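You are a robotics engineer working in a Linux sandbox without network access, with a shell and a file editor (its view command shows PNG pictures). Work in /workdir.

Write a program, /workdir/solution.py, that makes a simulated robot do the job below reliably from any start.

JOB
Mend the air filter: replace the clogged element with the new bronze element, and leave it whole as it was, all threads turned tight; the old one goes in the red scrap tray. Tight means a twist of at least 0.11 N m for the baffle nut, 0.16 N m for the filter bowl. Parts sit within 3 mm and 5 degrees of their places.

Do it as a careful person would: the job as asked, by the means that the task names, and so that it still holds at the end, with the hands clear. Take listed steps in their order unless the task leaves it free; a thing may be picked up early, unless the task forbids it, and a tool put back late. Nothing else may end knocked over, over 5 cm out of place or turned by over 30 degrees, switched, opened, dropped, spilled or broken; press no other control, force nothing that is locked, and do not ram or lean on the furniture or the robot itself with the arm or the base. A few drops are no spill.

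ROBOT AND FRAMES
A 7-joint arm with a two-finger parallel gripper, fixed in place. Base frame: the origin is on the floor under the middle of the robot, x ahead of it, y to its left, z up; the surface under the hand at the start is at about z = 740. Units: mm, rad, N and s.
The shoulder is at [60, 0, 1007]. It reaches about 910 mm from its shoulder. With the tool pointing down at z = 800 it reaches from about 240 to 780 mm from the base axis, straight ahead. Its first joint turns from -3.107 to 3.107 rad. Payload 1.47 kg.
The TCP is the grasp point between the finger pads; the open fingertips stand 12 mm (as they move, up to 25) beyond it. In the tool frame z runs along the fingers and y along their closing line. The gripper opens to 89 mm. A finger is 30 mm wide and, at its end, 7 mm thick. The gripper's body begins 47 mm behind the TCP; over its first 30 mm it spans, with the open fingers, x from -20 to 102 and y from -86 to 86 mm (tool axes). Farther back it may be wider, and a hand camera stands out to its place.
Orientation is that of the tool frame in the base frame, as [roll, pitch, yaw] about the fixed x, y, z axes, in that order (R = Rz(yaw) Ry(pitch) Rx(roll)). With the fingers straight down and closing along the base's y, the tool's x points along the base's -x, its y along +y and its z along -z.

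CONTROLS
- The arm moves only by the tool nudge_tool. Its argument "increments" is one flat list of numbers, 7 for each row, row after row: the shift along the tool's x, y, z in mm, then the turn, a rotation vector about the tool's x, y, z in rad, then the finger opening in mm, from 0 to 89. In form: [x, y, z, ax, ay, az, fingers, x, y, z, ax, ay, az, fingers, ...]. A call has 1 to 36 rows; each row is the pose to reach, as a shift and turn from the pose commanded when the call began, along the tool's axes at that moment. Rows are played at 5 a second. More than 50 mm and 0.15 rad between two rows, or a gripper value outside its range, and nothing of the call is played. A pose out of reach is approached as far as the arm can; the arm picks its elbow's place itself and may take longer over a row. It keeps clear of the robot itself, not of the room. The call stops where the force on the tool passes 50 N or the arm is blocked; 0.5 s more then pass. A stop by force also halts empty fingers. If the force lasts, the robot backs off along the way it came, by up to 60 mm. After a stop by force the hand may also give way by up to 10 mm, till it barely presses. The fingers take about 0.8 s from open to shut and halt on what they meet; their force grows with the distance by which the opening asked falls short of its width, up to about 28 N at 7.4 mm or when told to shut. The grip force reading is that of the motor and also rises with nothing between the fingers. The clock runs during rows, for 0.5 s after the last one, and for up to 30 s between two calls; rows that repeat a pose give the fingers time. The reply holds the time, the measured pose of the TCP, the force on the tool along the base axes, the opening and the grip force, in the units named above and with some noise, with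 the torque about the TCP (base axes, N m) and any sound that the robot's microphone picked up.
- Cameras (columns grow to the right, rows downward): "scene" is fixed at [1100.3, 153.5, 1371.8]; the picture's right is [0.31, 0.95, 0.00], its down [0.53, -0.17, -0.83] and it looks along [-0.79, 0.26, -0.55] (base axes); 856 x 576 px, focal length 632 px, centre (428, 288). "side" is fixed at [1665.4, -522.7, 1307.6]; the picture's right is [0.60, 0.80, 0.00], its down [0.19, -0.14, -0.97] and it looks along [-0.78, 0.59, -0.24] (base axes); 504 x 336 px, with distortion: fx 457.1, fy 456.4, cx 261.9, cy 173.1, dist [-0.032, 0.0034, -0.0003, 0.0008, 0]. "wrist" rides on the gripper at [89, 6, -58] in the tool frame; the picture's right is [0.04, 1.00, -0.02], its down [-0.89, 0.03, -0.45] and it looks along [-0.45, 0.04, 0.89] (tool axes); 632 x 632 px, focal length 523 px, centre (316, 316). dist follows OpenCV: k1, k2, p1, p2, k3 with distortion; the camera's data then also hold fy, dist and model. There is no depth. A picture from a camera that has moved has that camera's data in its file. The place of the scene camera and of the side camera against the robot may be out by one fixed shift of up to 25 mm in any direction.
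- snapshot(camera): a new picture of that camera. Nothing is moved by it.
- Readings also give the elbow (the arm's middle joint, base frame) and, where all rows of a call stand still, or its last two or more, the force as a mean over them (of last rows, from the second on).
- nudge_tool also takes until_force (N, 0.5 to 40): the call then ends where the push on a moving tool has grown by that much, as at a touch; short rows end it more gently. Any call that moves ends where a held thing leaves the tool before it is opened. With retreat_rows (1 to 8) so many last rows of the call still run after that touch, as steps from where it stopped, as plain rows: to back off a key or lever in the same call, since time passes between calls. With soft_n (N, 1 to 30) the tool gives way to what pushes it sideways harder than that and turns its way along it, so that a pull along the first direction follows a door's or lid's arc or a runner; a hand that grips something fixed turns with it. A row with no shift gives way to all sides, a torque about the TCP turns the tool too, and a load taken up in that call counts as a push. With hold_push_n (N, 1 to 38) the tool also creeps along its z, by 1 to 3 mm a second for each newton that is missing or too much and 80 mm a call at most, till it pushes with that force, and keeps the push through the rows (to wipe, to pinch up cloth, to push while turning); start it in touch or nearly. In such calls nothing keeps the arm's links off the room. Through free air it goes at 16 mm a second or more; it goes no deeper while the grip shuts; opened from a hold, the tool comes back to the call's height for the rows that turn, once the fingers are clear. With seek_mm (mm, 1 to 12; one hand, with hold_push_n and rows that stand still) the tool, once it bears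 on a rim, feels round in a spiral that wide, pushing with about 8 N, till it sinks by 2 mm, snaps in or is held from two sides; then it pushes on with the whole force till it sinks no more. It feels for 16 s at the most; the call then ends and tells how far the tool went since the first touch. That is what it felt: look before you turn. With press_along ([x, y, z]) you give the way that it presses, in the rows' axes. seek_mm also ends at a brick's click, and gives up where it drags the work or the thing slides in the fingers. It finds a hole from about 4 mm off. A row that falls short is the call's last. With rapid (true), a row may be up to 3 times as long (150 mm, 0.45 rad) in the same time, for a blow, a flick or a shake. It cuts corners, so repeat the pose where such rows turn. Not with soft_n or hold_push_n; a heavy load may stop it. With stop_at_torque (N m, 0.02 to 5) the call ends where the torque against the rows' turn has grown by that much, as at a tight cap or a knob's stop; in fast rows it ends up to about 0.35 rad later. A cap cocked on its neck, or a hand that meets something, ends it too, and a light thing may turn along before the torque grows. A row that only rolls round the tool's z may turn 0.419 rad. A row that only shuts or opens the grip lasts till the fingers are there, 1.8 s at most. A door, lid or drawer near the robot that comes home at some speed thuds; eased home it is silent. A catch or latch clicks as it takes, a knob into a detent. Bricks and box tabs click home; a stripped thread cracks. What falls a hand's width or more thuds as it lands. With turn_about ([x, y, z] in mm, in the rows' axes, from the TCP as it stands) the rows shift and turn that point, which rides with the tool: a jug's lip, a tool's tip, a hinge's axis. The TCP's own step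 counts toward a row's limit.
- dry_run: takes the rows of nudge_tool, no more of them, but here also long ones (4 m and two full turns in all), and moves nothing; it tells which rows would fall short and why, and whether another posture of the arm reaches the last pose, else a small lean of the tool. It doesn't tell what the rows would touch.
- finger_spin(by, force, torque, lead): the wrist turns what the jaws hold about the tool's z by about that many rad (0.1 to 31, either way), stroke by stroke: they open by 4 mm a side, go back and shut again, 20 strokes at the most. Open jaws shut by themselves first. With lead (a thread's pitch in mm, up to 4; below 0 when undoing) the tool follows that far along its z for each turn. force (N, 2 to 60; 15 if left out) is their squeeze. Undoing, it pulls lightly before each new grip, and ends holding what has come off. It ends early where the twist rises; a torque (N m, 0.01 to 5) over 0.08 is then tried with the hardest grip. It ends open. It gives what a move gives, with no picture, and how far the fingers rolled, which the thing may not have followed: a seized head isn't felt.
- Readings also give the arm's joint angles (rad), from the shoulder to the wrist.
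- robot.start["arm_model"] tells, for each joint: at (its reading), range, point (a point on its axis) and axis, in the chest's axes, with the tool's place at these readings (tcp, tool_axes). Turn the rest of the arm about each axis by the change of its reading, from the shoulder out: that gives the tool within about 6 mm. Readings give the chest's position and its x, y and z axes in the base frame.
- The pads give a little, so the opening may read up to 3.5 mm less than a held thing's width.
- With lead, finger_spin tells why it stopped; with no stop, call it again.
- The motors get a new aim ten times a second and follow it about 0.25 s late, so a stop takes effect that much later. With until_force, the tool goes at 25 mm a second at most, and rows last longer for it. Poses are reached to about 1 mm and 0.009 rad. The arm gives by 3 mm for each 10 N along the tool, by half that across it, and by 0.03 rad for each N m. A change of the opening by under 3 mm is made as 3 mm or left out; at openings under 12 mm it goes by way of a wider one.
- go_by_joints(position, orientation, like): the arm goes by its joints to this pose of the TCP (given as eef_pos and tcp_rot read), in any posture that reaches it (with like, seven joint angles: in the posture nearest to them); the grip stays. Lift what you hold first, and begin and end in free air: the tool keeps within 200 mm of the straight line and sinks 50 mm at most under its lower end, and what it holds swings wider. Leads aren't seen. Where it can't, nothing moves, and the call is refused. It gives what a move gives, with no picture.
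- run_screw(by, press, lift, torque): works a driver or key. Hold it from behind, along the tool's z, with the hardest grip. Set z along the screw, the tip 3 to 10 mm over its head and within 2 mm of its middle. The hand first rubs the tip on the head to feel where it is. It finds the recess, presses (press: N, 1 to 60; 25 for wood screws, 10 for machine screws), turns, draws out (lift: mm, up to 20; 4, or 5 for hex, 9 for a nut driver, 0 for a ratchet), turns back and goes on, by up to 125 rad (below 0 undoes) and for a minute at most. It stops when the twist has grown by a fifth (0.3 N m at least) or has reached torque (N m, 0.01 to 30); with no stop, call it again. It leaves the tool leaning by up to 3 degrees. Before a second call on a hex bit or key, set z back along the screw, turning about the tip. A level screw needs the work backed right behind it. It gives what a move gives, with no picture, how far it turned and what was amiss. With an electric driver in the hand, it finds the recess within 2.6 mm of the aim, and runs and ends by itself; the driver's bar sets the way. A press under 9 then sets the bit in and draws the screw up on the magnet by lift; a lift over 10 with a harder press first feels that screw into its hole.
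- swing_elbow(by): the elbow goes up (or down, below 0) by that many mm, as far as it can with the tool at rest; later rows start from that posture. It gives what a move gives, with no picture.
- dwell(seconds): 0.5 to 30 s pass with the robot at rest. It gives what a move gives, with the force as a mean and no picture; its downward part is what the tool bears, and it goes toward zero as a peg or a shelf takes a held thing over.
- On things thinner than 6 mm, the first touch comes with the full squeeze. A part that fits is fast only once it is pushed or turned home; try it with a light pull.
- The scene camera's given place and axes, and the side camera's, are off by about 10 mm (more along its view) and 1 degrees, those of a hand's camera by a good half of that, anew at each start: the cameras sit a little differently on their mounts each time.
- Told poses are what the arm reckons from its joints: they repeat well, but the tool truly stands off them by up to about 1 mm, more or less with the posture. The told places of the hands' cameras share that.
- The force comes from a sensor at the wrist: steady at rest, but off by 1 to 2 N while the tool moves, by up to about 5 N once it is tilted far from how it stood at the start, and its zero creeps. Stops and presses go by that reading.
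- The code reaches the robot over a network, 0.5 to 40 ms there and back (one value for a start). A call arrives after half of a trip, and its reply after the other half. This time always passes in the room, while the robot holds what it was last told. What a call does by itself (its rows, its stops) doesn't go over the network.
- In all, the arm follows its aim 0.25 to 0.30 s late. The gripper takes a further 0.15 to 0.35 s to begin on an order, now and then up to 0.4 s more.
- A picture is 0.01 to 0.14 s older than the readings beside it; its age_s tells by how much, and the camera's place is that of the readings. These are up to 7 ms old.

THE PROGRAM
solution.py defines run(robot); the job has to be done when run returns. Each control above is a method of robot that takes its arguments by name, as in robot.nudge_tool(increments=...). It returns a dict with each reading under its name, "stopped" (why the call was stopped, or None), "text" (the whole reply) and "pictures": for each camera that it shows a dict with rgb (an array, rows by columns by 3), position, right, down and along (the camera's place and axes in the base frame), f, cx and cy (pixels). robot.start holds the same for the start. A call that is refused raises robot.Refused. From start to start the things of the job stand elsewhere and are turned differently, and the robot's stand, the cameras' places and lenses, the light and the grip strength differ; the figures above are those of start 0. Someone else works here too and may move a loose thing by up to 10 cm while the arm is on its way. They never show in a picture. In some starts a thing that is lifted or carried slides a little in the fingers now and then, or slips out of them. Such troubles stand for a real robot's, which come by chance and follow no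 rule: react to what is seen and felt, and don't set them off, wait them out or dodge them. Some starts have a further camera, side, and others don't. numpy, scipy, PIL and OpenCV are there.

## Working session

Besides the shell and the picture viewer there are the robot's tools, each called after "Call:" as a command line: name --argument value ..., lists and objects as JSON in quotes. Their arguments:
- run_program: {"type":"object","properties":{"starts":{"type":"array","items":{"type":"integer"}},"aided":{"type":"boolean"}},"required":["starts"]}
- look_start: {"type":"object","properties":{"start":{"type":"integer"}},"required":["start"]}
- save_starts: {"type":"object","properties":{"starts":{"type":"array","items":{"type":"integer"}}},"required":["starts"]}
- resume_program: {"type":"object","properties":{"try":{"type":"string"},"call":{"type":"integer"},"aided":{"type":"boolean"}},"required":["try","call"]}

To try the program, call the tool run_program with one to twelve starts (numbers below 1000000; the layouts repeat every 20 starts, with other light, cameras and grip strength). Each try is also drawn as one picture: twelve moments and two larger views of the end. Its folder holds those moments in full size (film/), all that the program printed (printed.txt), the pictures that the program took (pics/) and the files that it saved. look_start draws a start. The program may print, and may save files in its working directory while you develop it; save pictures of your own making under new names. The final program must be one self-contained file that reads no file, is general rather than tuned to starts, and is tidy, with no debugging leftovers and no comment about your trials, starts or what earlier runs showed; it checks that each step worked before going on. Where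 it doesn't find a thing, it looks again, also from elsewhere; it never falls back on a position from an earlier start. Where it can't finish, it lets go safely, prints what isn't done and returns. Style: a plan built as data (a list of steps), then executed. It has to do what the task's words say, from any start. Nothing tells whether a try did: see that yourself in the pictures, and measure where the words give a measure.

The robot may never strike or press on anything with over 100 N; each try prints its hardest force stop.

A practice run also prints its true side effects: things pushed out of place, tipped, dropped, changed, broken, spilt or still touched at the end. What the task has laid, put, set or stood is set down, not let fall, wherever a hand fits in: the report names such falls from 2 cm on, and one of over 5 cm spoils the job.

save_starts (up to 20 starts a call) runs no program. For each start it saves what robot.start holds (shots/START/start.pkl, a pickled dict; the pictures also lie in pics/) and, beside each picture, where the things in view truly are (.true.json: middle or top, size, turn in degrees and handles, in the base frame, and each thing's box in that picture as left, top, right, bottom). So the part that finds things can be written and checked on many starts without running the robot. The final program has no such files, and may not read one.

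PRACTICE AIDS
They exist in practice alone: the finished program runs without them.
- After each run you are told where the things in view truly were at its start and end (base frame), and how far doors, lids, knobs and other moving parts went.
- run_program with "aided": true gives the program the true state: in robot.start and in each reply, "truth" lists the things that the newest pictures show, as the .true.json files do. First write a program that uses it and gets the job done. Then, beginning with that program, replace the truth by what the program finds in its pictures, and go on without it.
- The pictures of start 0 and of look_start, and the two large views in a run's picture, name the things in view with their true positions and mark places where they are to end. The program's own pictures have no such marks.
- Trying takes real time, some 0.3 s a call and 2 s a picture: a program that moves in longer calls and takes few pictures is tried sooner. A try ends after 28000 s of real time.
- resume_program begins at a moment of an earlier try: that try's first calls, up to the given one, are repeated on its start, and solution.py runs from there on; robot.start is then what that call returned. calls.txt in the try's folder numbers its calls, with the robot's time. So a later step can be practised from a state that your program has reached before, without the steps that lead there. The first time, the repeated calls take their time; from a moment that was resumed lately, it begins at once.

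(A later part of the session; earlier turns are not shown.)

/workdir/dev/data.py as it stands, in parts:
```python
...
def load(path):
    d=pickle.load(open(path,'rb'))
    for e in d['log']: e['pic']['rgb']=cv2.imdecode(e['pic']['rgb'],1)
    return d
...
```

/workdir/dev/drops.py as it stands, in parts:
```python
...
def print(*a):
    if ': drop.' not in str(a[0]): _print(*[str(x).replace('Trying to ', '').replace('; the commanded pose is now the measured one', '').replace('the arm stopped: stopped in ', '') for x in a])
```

```bash
cd /workdir; ls runs | tail -30; cat dev/debug.py; cat dev/tr.sh; head -12 runs/038_start303/trace.txt | cut -c1-260; cat dev/ed.py
```

```text
035_start208
035_start209
035_start210
035_start211
036_start201
036_start205
036_start212
036_start213
036_start214
036_start215
036_start216
036_start217
036_start218
036_start219
036_start220
036_start223
037_start223
038_start300
038_start301
038_start302
038_start303
038_start304
038_start305
038_start306
038_start307
038_start308
038_start309
038_start310
038_start311
039_start309


# ---------------- development hooks (not part of the final program) ----------------
import pickle as _pk, traceback as _tb, sys as _sys
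_TRUTH, _LOG, _LINES, _REF, _POS = {}, [], [], {}, {}
_M = [None]
def _say(*a, show=False):
    line = ' '.join(str(np.round(x, 1)) if isinstance(x, (np.ndarray, float)) else str(x) for x in a)
    _LINES.append(line)
    if show: print(line)
def _foot(name):
    t = _TRUTH.get(name)
    return None if t is None else np.array([*t['centre'][:2], t['foot_top_z'][0]], float)
def _note(rep):
    t = rep.get('truth')
    if t:
        for th in (t['things'] if isinstance(t, dict) else t): _TRUTH[th['name']] = th
_call = Arm.call
def _dcall(self, control, **kw):
    stop = _call(self, control, **kw); _note(self.reply); r = self.reply; m = _M[0]
    who = _who()
    extra = {k: v for k, v in kw.items() if k != 'increments'}
    _say(f"{r['time']:.1f}", control, '>'.join(who), extra or '', self.tcp - [0, 0, m.bench.z], 'w', r['grip_width'], r['grasp_force'], 'F', r['wrist_force'], 'Tz', r['wrist_torque'][2], 'j', self.joints[[0,1,2,4,5,6]], 'ln%.1f' % self.stance.lean, r.get('fingers rolled', ''), stop)
    if 'hold_push_n' in kw: _say('     ', ' | '.join(l for l in r['text'].split('\n') if not l.startswith(('time','eef','tcp','wrist_','joint','elbow','chest','grip_w','grasp_f','truth')))[:300])
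    _watch(self, r)
    return stop
def _watch(self, rep):
    m = _M[0]; r = self.reply
    t = rep.get('truth') or []
    for t in (t['things'] if isinstance(t, dict) else t):
        n = t['name']; c = np.array(t.get('centre', t.get('top')), float)
        if m.grip and m.grip.part.name == n:
            _POS.pop(n, None)
            if 'pictures' not in rep or not rep['pictures']: continue
            if not m.grip.stands: continue
            o = self.tool.T @ (c - self.tcp) - (m.grip.base - np.array([-math.sin(m.grip.lean), 0, math.cos(m.grip.lean)]) * m.grip.part.height / 2)
            _say('   in hand', n, o, 'tilt', t['tilt'], 't', r['time'], show=np.linalg.norm(o) > 3.5 or 2 < t['tilt'] < 178)
        elif rep.get('pictures'):
            if n in _POS and apart(c, _POS[n]) > 6: _say('MOVED', n, _POS[n], c, 'tilt', t.get('tilt'), 't', r['time'], 'tcp', self.tcp, show=True)
            _POS[n] = c
def _who(): return [f.name for f in _tb.extract_stack()[:-2] if f.name not in ('play', '_dplay', 'accomplish', 'call', 'run', '<module>', '<genexpr>', 'attempt', '_run', 'picture', '<listcomp>', 'wrapped', '_run_code', '_run_module_as_main', '_run_module_code', 'run_path', 'picture_from', 'sight_from', 'sight')][-3:]
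def _picture(self, camera='wrist'):
        rep = self.robot.snapshot(camera=camera); _note(rep); r = self.reply; m = _M[0]; who = _who()
        pic = dict(rep['pictures'][camera]); pic['rgb'] = cv2.imencode('.jpg', pic['rgb'], [cv2.IMWRITE_JPEG_QUALITY, 98, cv2.IMWRITE_JPEG_SAMPLING_FACTOR, cv2.IMWRITE_JPEG_SAMPLING_FACTOR_444])[1]
        _LOG.append(dict(tag='>'.join(who), cam=camera, pic=pic, p=self.tcp, R=self.tool, w=r['grip_width'], known=dict(_TRUTH), time=r['time'], held=m.grip and m.grip.part.name))
        _say('   picture', len(_LOG) - 1, camera, '>'.join(who))
        _watch(self, rep)
        return rep['pictures'][camera]
Arm.call = _dcall; Arm.picture = _picture
_fit = fit
def fit(part, sights, guess, *a, **k):
    pose = _fit(part, sights, guess, *a, **k); t = _TRUTH.get(part.name)
    _say('   fit', _who()[-2:], part.name, len(sights), pose.foot, 'tilt %.0f' % math.degrees(pose.tilt), 'score %.2f' % pose.score, int(pose.plausible) + int(pose.convincing), *(('err', pose.foot + pose.axis * part.height / 2 - t['centre'], t['tilt']) if t else ()))
    return pose
_run = run
def run(robot):
    _note(robot.start)
    init = Mechanic.__init__
    def wrapped(self, robot): init(self, robot); _M[0] = self
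    Mechanic.__init__ = wrapped
    try: _run(robot)
    except Exception: print(_tb.format_exc()[-260:])
    finally:
        b = _M[0].bench
        if 'filter bowl' in _TRUTH and b.filter is not None:
            e = [e for e in _LOG if 'bronze element' in e['known']][0]['known']
            print('filter err', np.round(b.filter[:2] - e['filter bowl']['centre'][:2], 1), 'z err', round(b.z - e['bronze element']['foot_top_z'][0], 1), 'time', _M[0].arm.reply['time'], 'pics', len(_LOG))
        open('trace.txt', 'w').write('\n'.join(_LINES))
        _pk.dump(dict(log=_LOG, T=b.z, F=None if b.filter is None else b.filter[:2], mount=b.mount, colour=b.colour, leaflet=b.leaflet, ground=b.ground, tray=b.tray), open('log.pkl', 'wb'))
#!/bin/bash
# tr.sh run from to
grep -n "" /workdir/runs/$1/trace.txt | sed -n "$2,$3p" | grep -v "settle>move\|travel>move" | sed 's/nudge_tool //; s/_run_module_as_main>//; s/; the commanded.*//; s/the force on the tool changed by as much as was asked/TOUCH/; s/until_force/uf/' | cut -c1-${4:-210}
   picture 0 scene survey>find_filter>scene_hints
   fit ['bowls', 'fit_standing'] filter bowl 1 [ -5.8 466.2 773.1] tilt 0 score 0.85 2 err [  5.2  -4.8 -19.9] 0
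1.3 nudge_tool find_filter>travel>move  [-146.5  374.6  368. ] w 88.8 0.1 F [-0.3, 0.0, -1.2] Tz 0.0 j [ 2.2 -0.2 -0.1 -0.   1.5 -1.1] ln-0.0  stopped in row 3: the arm was blocked (arm near the robot's body); the commanded pose is now the measured one
   picture 1 scene survey>find_filter>scene_hints
   fit ['bowls', 'fit_standing'] filter bowl 1 [ -4.  465.7 776.7] tilt 0 score 0.85 2 err [  7.   -5.3 -16.3] 0
2.1 nudge_tool find_filter>travel>move  [-146.3  374.5  370.4] w 88.8 0.1 F [0.2, 0.2, 0.0] Tz -0.0 j [ 2.2 -0.2 -0.1 -0.   1.5 -1.1] ln0.0  stopped in row 1: the arm was blocked (arm near the robot's body); the commanded pose is now the measured one
   picture 2 scene survey>find_filter>scene_hints
   fit ['bowls', 'fit_standing'] filter bowl 1 [ -5.2 465.9 775.1] tilt 0 score 0.85 2 err [  5.8  -5.1 -17.9] 0
3.1 nudge_tool find_filter>travel>move  [-146.3  374.5  369.9] w 88.8 0.1 F [0.4, 0.0, -0.5] Tz 0.0 j [ 2.2 -0.2 -0.1 -0.   1.5 -1.1] ln-0.0  stopped in row 2: the arm was blocked (arm near the robot's body); the commanded pose is now the measured one
   picture 3 scene survey>find_filter>scene_hints
   fit ['bowls', 'fit_standing'] filter bowl 1 [ -5.  465.9 775.2] tilt 0 score 0.85 2 err [  6.   -5.1 -17.8] 0
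4.0 nudge_tool find_filter>travel>move  [-146.3  374.5  370.5] w 88.8 0.0 F [0.1, -0.2, 0.1] Tz 0.0 j [ 2.2 -0.2 -0.1 -0.   1.5 -1.1] ln0.0  stopped in row 1: the arm was blocked (arm near the robot's body); the commanded pose is now the measured one
def sub(f, a, b):
    f='/workdir/dev/'+f; s=open(f).read(); assert s.count(a)==1, (f,a,s.count(a)); open(f,'w').write(s.replace(a,b))
def between(f, a, b, new):
    f='/workdir/dev/'+f; s=open(f).read(); i=s.index(a); j=s.index(b,i) if b else len(s); open(f,'w').write(s[:i]+new+s[j:])
```

```bash
cd /workdir; python3 - <<'E'
import pickle,math,glob
import numpy as np
for s in range(20):
    d=pickle.load(open(f'shots/{s}/start.pkl','rb'))
    p=d['eef_pos']; print(s, p, round(math.atan2(p[1],p[0]-60),2), round(math.hypot(p[1],p[0]-60)), d['joint angles'], d['tcp_rot'])
E
```

```text
0 [209.8, 402.5, 1157.8] 1.21 429 [1.204, -0.119, 0.01, 1.621, 0.002, 1.639, -1.927] [-3.142, 0.0, -3.141]
1 [353.8, 281.5, 1093.0] 0.76 407 [0.757, -0.239, 0.005, 1.93, 0.002, 1.45, -2.379] [3.142, 0.0, 3.141]
2 [297.6, 321.7, 1072.2] 0.93 400 [0.93, -0.267, 0.003, 2.016, 0.002, 1.393, -2.21] [-3.141, 0.0, -3.14]
3 [19.1, 356.2, 1167.4] 1.69 359 [1.674, -0.346, 0.009, 1.808, 0.003, 1.679, -1.459] [-3.141, 0.0, 3.142]
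4 [289.3, 366.2, 1102.8] 1.01 432 [0.995, -0.15, 0.014, 1.815, 0.002, 1.478, -2.131] [-3.14, 0.0, -3.141]
5 [368.9, -152.8, 1107.1] -0.46 345 [-1.644, -0.737, 0.761, 2.032, 0.487, 1.676, 2.171] [3.141, 0.002, 3.14]
6 [-30.2, 402.0, 1079.2] 1.79 412 [1.777, -0.227, 0.014, 1.958, 0.002, 1.41, -1.351] [3.141, 0.0, -3.141]
7 [193.2, 331.2, 1123.0] 1.19 357 [1.175, -0.389, 0.01, 1.977, 0.003, 1.555, -1.958] [3.142, 0.0, 3.141]
8 [388.5, -252.5, 1111.1] -0.66 414 [-0.656, -0.206, 0.0, 1.847, 0.0, 1.501, 2.484] [3.142, 0.0, -3.138]
9 [455.8, 82.0, 1172.4] 0.2 404 [1.871, -0.714, -1.0, 1.602, -0.623, 1.906, -2.37] [3.142, 0.0, -3.142]
10 [370.7, 124.1, 1072.7] 0.38 335 [1.134, -0.602, -0.548, 2.187, -0.302, 1.489, -2.45] [-3.14, 0.0, -3.14]
11 [159.4, 398.4, 1119.3] 1.33 411 [1.318, -0.215, 0.007, 1.831, 0.002, 1.525, -1.817] [-3.142, 0.0, 3.142]
12 [372.5, 382.8, 1104.6] 0.89 494 [0.885, 0.066, 0.003, 1.567, -0.002, 1.51, -2.253] [-3.138, 0.0, 3.14]
13 [256.4, 459.0, 1088.2] 1.17 499 [1.162, 0.075, 0.005, 1.606, 0.0, 1.461, -1.974] [-3.142, 0.0, 3.142]
14 [-43.5, 513.7, 1111.6] 1.77 524 [1.759, 0.182, 0.012, 1.403, -0.003, 1.557, -1.37] [3.141, 0.0, 3.141]
15 [274.7, 372.5, 1116.9] 1.05 430 [1.03, -0.15, 0.016, 1.775, 0.002, 1.518, -2.096] [-3.141, 0.0, 3.141]
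16 [373.5, 117.9, 1123.8] 0.36 335 [1.251, -0.609, -0.597, 2.016, -0.328, 1.646, -2.424] [3.141, 0.0, -3.141]
17 [124.6, 336.6, 1122.5] 1.38 343 [1.389, -0.436, -0.005, 2.016, -0.002, 1.564, -1.756] [-3.14, 0.0, 3.14]
18 [-103.2, 414.7, 1150.0] 1.95 446 [1.932, -0.072, 0.012, 1.593, 0.002, 1.621, -1.204] [-3.14, 0.0, -3.135]
19 [56.7, 454.4, 1160.0] 1.58 454 [1.557, -0.03, 0.021, 1.518, 0.0, 1.653, -1.564] [3.142, 0.0, -3.141]
```

Call:
save_starts --starts '[303,403,423,443,463,406,426,446,466,414,434,454,474,418,438,458,478,419,439,459]'

```text
shots/303: start.pkl, pics/000_scene.true.json, pics/000_wrist.true.json, pics/000_side.true.json
shots/403: start.pkl, pics/000_scene.true.json, pics/000_wrist.true.json, pics/000_side.true.json
shots/423: start.pkl, pics/000_scene.true.json, pics/000_wrist.true.json, pics/000_side.true.json
shots/443: start.pkl, pics/000_scene.true.json, pics/000_wrist.true.json, pics/000_side.true.json
shots/463: start.pkl, pics/000_scene.true.json, pics/000_wrist.true.json, pics/000_side.true.json
shots/406: start.pkl, pics/000_scene.true.json, pics/000_wrist.true.json, pics/000_side.true.json
shots/426: start.pkl, pics/000_scene.true.json, pics/000_wrist.true.json, pics/000_side.true.json
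shots/446: start.pkl, pics/000_scene.true.json, pics/000_wrist.true.json, pics/000_side.true.json
shots/466: start.pkl, pics/000_scene.true.json, pics/000_wrist.true.json, pics/000_side.true.json
shots/414: start.pkl, pics/000_scene.true.json, pics/000_wrist.true.json, pics/000_side.true.json
shots/434: start.pkl, pics/000_scene.true.json, pics/000_wrist.true.json, pics/000_side.true.json
shots/454: start.pkl, pics/000_scene.true.json, pics/000_wrist.true.json, pics/000_side.true.json
shots/474: start.pkl, pics/000_scene.true.json, pics/000_wrist.true.json, pics/000_side.true.json
shots/418: start.pkl, pics/000_scene.true.json, pics/000_wrist.true.json, pics/000_side.true.json
shots/438: start.pkl, pics/000_scene.true.json, pics/000_wrist.true.json, pics/000_side.true.json
shots/458: start.pkl, pics/000_scene.true.json, pics/000_wrist.true.json, pics/000_side.true.json
shots/478: start.pkl, pics/000_scene.true.json, pics/000_wrist.true.json, pics/000_side.true.json
shots/419: start.pkl, pics/000_scene.true.json, pics/000_wrist.true.json, pics/000_side.true.json
shots/439: start.pkl, pics/000_scene.true.json, pics/000_wrist.true.json, pics/000_side.true.json
shots/459: start.pkl, pics/000_scene.true.json, pics/000_wrist.true.json, pics/000_side.true.json
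```

```bash
cd /workdir; python3 - <<'E'
import pickle,math,glob,json
import numpy as np
for s in [3,303, 403, 423, 443, 463, 6,406, 426, 446, 466, 14,414, 434, 454, 474, 18,418, 438, 458, 478, 19,419, 439, 459]:
    d=pickle.load(open(f'shots/{s}/start.pkl','rb'))
    t=json.load(open(f'shots/{s}/pics/000_scene.true.json'))
    th={x['name']:x for x in (t['things'] if isinstance(t,dict) else t)}
    o=[]
    for n in ('filter bowl','bronze element','scrap tray'):
        k=[x for x in th if n in x]
        if k:
            c=th[k[0]].get('centre',th[k[0]].get('top')); o.append((n[:6],round(math.atan2(c[1],c[0]-60),2),round(math.hypot(c[1],c[0]-60))))
    p=d['eef_pos']; print(s, p, round(math.atan2(p[1],p[0]-60),2), round(math.hypot(p[1],p[0]-60)), d['joint angles'][:3], o)
E
```

```text
3 [19.1, 356.2, 1167.4] 1.69 359 [1.674, -0.346, 0.009] [('filter', 1.72, 476), ('bronze', 1.64, 557), ('scrap ', 1.25, 521)]
303 [-146.2, 374.4, 1130.8] 2.07 427 [2.21, -0.152, -0.122] [('filter', 1.72, 476), ('bronze', 1.64, 557), ('scrap ', 1.25, 521)]
403 [123.4, 446.4, 1133.7] 1.43 451 [1.398, -0.068, 0.03] [('filter', 1.72, 476), ('bronze', 1.64, 557), ('scrap ', 1.25, 521)]
423 [179.8, 377.6, 1077.9] 1.26 396 [1.258, -0.281, 0.003] [('filter', 1.72, 476), ('bronze', 1.64, 557), ('scrap ', 1.25, 521)]
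443 [215.0, 290.9, 1098.7] 1.08 330 [1.073, -0.494, 0.007] [('filter', 1.72, 476), ('bronze', 1.64, 557), ('scrap ', 1.25, 521)]
463 [-5.4, 486.6, 1147.6] 1.7 491 [1.7, 0.087, 0.003] [('filter', 1.72, 476), ('bronze', 1.64, 557), ('scrap ', 1.25, 521)]
6 [-30.2, 402.0, 1079.2] 1.79 412 [1.777, -0.227, 0.014] [('filter', 1.26, 495), ('bronze', 1.09, 548), ('scrap ', 0.8, 610)]
406 [263.1, 397.2, 1097.0] 1.1 446 [1.079, -0.108, 0.019] [('filter', 1.26, 495), ('bronze', 1.09, 548), ('scrap ', 0.8, 610)]
426 [90.6, 495.2, 1117.0] 1.51 496 [1.504, 0.08, 0.005] [('filter', 1.26, 495), ('bronze', 1.09, 548), ('scrap ', 0.8, 610)]
446 [364.2, 286.0, 1088.2] 0.75 418 [0.759, -0.206, -0.003] [('filter', 1.26, 495), ('bronze', 1.09, 548), ('scrap ', 0.8, 610)]
466 [331.7, 323.0, 1183.6] 0.87 422 [0.853, -0.117, 0.016] [('filter', 1.26, 495), ('bronze', 1.09, 548), ('scrap ', 0.8, 610)]
14 [-43.5, 513.7, 1111.6] 1.77 524 [1.759, 0.182, 0.012] [('filter', 1.63, 466), ('bronze', 1.16, 493), ('scrap ', 1.35, 539)]
414 [350.6, 402.7, 1115.8] 0.95 497 [0.929, 0.082, 0.019] [('filter', 1.63, 466), ('bronze', 1.16, 493), ('scrap ', 1.35, 539)]
434 [331.4, 415.5, 1094.7] 0.99 496 [0.97, 0.07, 0.024] [('filter', 1.63, 466), ('bronze', 1.16, 493), ('scrap ', 1.35, 539)]
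454 [217.3, 292.7, 1156.9] 1.08 332 [1.079, -0.442, 0.0] [('filter', 1.63, 466), ('bronze', 1.16, 493), ('scrap ', 1.35, 539)]
474 [-132.4, 339.7, 1164.8] 2.09 390 [2.073, -0.244, 0.01] [('filter', 1.63, 466), ('bronze', 1.16, 493), ('scrap ', 1.35, 539)]
18 [-103.2, 414.7, 1150.0] 1.95 446 [1.932, -0.072, 0.012] [('filter', 1.56, 458), ('bronze', 0.82, 462), ('scrap ', 1.2, 471)]
418 [334.4, 325.9, 1128.6] 0.87 426 [0.859, -0.155, 0.01] [('filter', 1.56, 458), ('bronze', 0.82, 462), ('scrap ', 1.2, 471)]
438 [-145.3, 454.2, 1079.1] 2.0 498 [1.789, 0.072, 0.216] [('filter', 1.56, 458), ('bronze', 0.82, 462), ('scrap ', 1.2, 471)]
458 [52.9, 368.3, 1129.7] 1.59 368 [1.588, -0.347, 0.002] [('filter', 1.56, 458), ('bronze', 0.82, 462), ('scrap ', 1.2, 472)]
478 [359.3, 395.1, 1123.8] 0.92 496 [0.92, 0.082, 0.002] [('filter', 1.56, 458), ('bronze', 0.82, 462), ('scrap ', 1.2, 471)]
19 [56.7, 454.4, 1160.0] 1.58 454 [1.557, -0.03, 0.021] [('filter', 1.32, 476), ('bronze', 0.66, 638), ('scrap ', 0.92, 615)]
419 [369.1, 262.5, 1103.7] 0.7 406 [0.707, -0.241, -0.003] [('filter', 1.32, 476), ('bronze', 0.66, 638), ('scrap ', 0.92, 615)]
439 [373.6, 86.9, 1172.2] 0.27 325 [1.482, -0.712, -0.689] [('filter', 1.32, 476), ('bronze', 0.66, 638), ('scrap ', 0.92, 615)]
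459 [1.3, 375.5, 1098.6] 1.73 380 [1.721, -0.328, 0.003] [('filter', 1.32, 476), ('bronze', 0.66, 638), ('scrap ', 0.92, 615)]
```

View /workdir/shots/303/pics/000_scene.png

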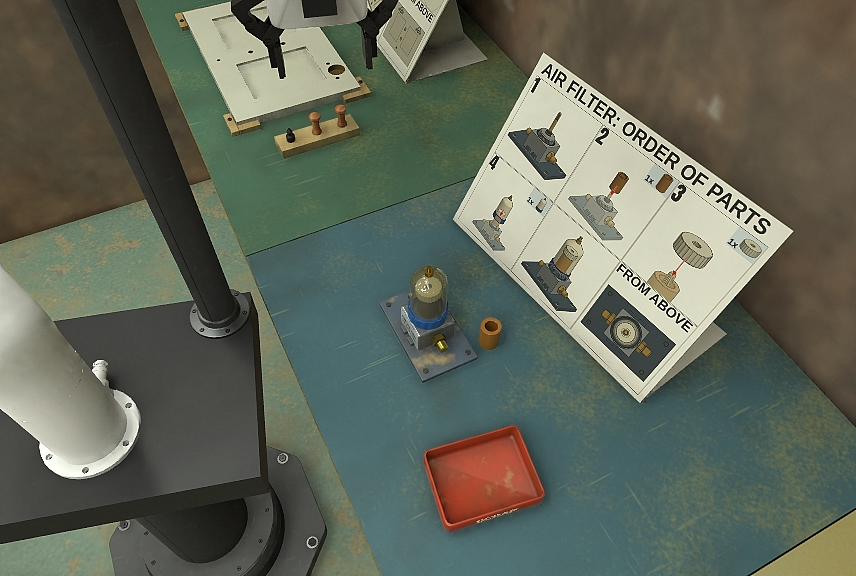

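```bash
cd /workdir; grep -n "seek_mm\|55\.\|force on the tool passed\|N)" runs/038_start309/trace.txt | cut -c1-150 | head; n=$(grep -n "seek_mm" runs/038_start309/trace.txt | tail -1 | cut -d: -f1); dev/tr.sh 038_start309 $((n-14)) $((n+30)) 250; sed -n "$((n+2)),$((n+4))p" runs/038_start309/trace.txt | cut -c1-330; grep -h -A1 "seek_mm" runs/03[568]_*/trace.txt | cut -c1-260
```

```text
146:364.9 nudge_tool set_down>let_go>set_fingers  [439.6 444.4  24.7] w 55.2 0.1 F [0.0, 0.6, 0.5] Tz 0.0 j [ 0.7  0.6  0.2 -0.1  0.8 -1. ] ln0.0  
147:366.7 nudge_tool set_down>let_go>move  [440.  444.   94.9] w 55.2 0.0 F [-0.2, 0.8, 0.5] Tz 0.0 j [ 0.7  0.5  0.2 -0.1  0.9 -1. ] ln0.0  
216:   fit ['best_of', 'fit_standing'] baffle nut 1 [255.6 213.1 744.7] tilt 0 score 0.38 0 err [-182.4 -231.9    0.7] 0
217:   fit ['best_of', 'fit_standing'] baffle nut 1 [255.7 213.  744.7] tilt 0 score 0.38 0 err [-182.3 -232.     0.7] 0
248:455.2 nudge_tool mount>let_go>set_fingers  [264.5 437.9  89.2] w 50.4 0.0 F [-0.2, 0.4, 0.6] Tz -0.0 j [ 0.8  0.3  0.4 -0.1  0.8  0.2] ln-0.0  
346:729.9 nudge_tool mount>lower_onto_filter {'hold_push_n': 6, 'seek_mm': 5} [263.4 434.7 123.3] w 50.4 22.9 F [-0.8, 0.6, -0.1] Tz -0.0 j [ 0.5  0.2
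348:731.1 nudge_tool carry_to>travel>move  [261.1 431.3 129.4] w 50.4 22.9 F [-0.2, 1.2, -2.1] Tz 0.0 j [ 0.5  0.2  0.7 -0.1  0.9  0.2] ln-0.0  stoppe
332:   picture 36 wrist mount>take>pick
333:   fit ['take', 'pick'] filter bowl 1 [104.  442.7 744.7] tilt 0 score 0.84 2 err [ 1.  -0.3  0.7] 0
334:708.5 take>pick>set_fingers  [103.1 443.5  66.5] w 52.0 25.4 F [-0.5, 0.7, 0.1] Tz -0.0 j [ 0.7  0.2  0.8 -0.3  0.7  0.3] ln-0.0  
335:710.2 take>pick>move {'uf': 20} [102.5 443.6  85.9] w 52.0 25.2 F [-0.5, 0.3, -0.5] Tz -0.0 j [ 0.7  0.2  0.8 -0.2  0.7  0.3] ln0.0  
338:714.8 swing_elbow carry_to>travel>raise_elbow {'by': 200} [264.7 437.6 207.2] w 51.1 24.5 F [-0.4, 0.5, -0.3] Tz -0.0 j [ 0.5  0.1  0.7 -0.1  1.1  0.1] ln0.0  
340:   picture 37 wrist mount>lower_onto_filter>carry_to
341:   in hand filter bowl [ 0.7 -0.6  1.2] tilt 0 t 715.8
342:   fit ['carry_to', 'fit_standing'] filter bowl 1 [264.2 437.9 881.3] tilt 0 score 0.82 2 err [ 0.2 -0.1 -0.7] 0
343:719.8 mount>lower_onto_filter>move {'uf': 4} [264.5 437.  130.8] w 50.8 22.6 F [-0.4, 0.4, -0.4] Tz -0.0 j [ 0.5  0.2  0.7 -0.2  0.9  0.2] ln0.0  
345:722.6 mount>lower_onto_filter>move {'uf': 3} [264.3 437.3 127.7] w 50.8 23.3 F [-0.3, 0.2, 1.0] Tz 0.0 j [ 0.5  0.2  0.7 -0.2  0.9  0.2] ln-0.0  stopped in row 7: TOUCH
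346:729.9 mount>lower_onto_filter {'hold_push_n': 6, 'seek_mm': 5} [263.4 434.7 123.3] w 50.4 22.9 F [-0.8, 0.6, -0.1] Tz -0.0 j [ 0.5  0.2  0.7 -0.2  0.8  0.2] ln0.0  stopped in row 10: it sank and bears again, or is held from two sides
347:      mean force: [-1.19, -0.46, 4.98] | the tool went since the first touch: [-1.4, -2.8, -4.3] | stopped in row 10: it sank and bears again, or is held from two sides
351:735.5 swing_elbow carry_to>travel>raise_elbow {'by': 200} [104.2 443.6 205.7] w 50.4 22.8 F [-0.3, 0.1, -0.7] Tz 0.0 j [ 0.6 -0.1  0.8  0.1  1.1  0. ] ln-0.0  
353:   picture 38 wrist park>set_down>carry_to
354:   in hand filter bowl [ 7.1 -0.7 10.8] tilt 1 t 736.5
355:   fit ['carry_to', 'fit_standing'] filter bowl 1 [104.8 443.6 852.7] tilt 0 score 0.64 1 err [ -0.2  -7.4 -19.3] 1
356:741.4 park>set_down>move {'uf': 5} [103.8 443.6 111.9] w 50.4 23.5 F [-0.3, 0.2, -0.2] Tz -0.0 j [ 0.7  0.1  0.8 -0.1  0.8  0.2] ln0.0  
357:746.1 park>set_down>move {'uf': 3} [103.8 443.2  82.2] w 50.4 22.9 F [-0.2, 0.3, -0.3] Tz -0.0 j [ 0.7  0.2  0.8 -0.2  0.7  0.3] ln-0.0  
360:751.0 swing_elbow carry_to>travel>raise_elbow {'by': 200} [128.6 539.4 235.6] w 50.4 22.9 F [-0.4, 0.5, -0.6] Tz -0.0 j [ 1.   0.3  0.5 -0.1  1.2  0.2] ln-0.0  
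362:   picture 39 wrist park>set_down>carry_to
363:   in hand filter bowl [  6.   -1.7 -19.4] tilt 1 t 752.0
364:   fit ['carry_to', 'fit_standing'] filter bowl 1 [128.8 540.  886.1] tilt 0 score 0.59 1 err [  0.8  -6.  -15.9] 1
365:758.0 park>set_down>move {'uf': 5} [128.2 539.5 111.9] w 50.4 23.5 F [-0.1, 0.3, 0.0] Tz -0.0 j [ 1.1  0.4  0.4 -0.2  0.9  0.2] ln0.0  
366:762.8 park>set_down>move {'uf': 3} [127.9 539.2  82.4] w 50.4 22.6 F [0.0, 0.0, -0.6] Tz -0.0 j [ 1.1  0.4  0.4 -0.2  0.8  0.3] ln0.0  
367:764.5 unload>move {'uf': 4} [127.9 539.8  76.3] w 50.4 22.8 F [0.1, 0.3, 0.1] Tz -0.0 j [ 1.1  0.5  0.4 -0.2  0.8  0.3] ln0.0  stopped in row 6: TOUCH
368:765.9 unload>let_go>set_fingers  [127.9 539.8  76.3] w 70.0 0.1 F [-0.1, 0.2, -0.1] Tz -0.0 j [ 1.1  0.5  0.4 -0.2  0.8  0.3] ln0.0  
369:767.6 unload>let_go>move  [127.2 540.  146.5] w 70.0 0.1 F [-0.3, 0.1, -0.2] Tz -0.0 j [ 1.1  0.4  0.4 -0.2  1.   0.2] ln-0.0  
370:   picture 40 scene set_aside>locate>scene_hints
371:   fit ['resting', 'fit_standing'] filter bowl 1 [ 32.1 607.7 744.7] tilt 0 score 0.66 2 err [-96.9  60.7   0.7] 0
372:   fit ['resting', 'fit_lying'] filter bowl 1 [ 67.8 589.  773.3] tilt 93 score 0.48 1 err [-31.1  -1.6 -26.5] 0
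375:772.4 swing_elbow locate>travel>raise_elbow {'by': 200} [ 36.9 610.  304.5] w 88.8 0.0 F [-0.3, 0.5, 0.1] Tz -0.0 j [ 1.3  0.6  0.5 -0.3  1.5  0.1] ln-0.0  
731.1 nudge_tool carry_to>travel>move  [261.1 431.3 129.4] w 50.4 22.9 F [-0.2, 1.2, -2.1] Tz 0.0 j [ 0.5  0.2  0.7 -0.1  0.9  0.2] ln-0.0  stopped in row 3: the force on the tool passed its limit at 55 N (the readings are from after the stop); the commanded pose is now the measured one
732.7 nudge_tool carry_to>travel>move  [261.  430.5 209.7] w 50.4 23.1 F [-0.5, 0.1, -1.0] Tz -0.0 j [ 0.5  0.1  0.7 -0.   1.1  0.1] ln-0.0  
734.7 nudge_tool carry_to>travel>move  [103.9 443.6 205.7] w 50.4 22.9 F [0.1, 0.1, -0.7] Tz -0.0 j [ 0.6 -0.1  0.8  0.1  1.1  0. ] ln-0.0  
475.7 nudge_tool mount>lower_onto_filter {'hold_push_n': 6, 'seek_mm': 5} [112.  465.3  89.4] w 28.4 27.8 F [-3.5, 4.5, 6.7] Tz 0.0 j [ 0.9  0.2  0.6 -0.2  0.7  0.2] ln-0.0  
      mean force: [-1.02, 0.09, 4.57] | the tool went since the first touch: [1.0, 0.0, -0.1]
--
577.4 nudge_tool mount>lower_onto_filter {'hold_push_n': 6, 'seek_mm': 5} [145.5 514.8 133.1] w 34.3 27.8 F [-0.9, -3.0, 8.9] Tz 0.0 j [ 1.1  0.3  0.3 -0.1  0.9  0.2] ln0.0  
      mean force: [-0.09, -0.31, 5.53] | the tool went since the first touch: [0.0, -0.3, -0.2]
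--
729.9 nudge_tool mount>lower_onto_filter {'hold_push_n': 6, 'seek_mm': 5} [263.4 434.7 123.3] w 50.4 22.9 F [-0.8, 0.6, -0.1] Tz -0.0 j [ 0.5  0.2  0.7 -0.2  0.8  0.2] ln0.0  stopped in row 10: it sank and bears again, or is held from two sides; the commanded 
      mean force: [-1.19, -0.46, 4.98] | the tool went since the first touch: [-1.4, -2.8, -4.3] | stopped in row 10: it sank and bears again, or is held from two sides; the commanded pose is now the measured one
```

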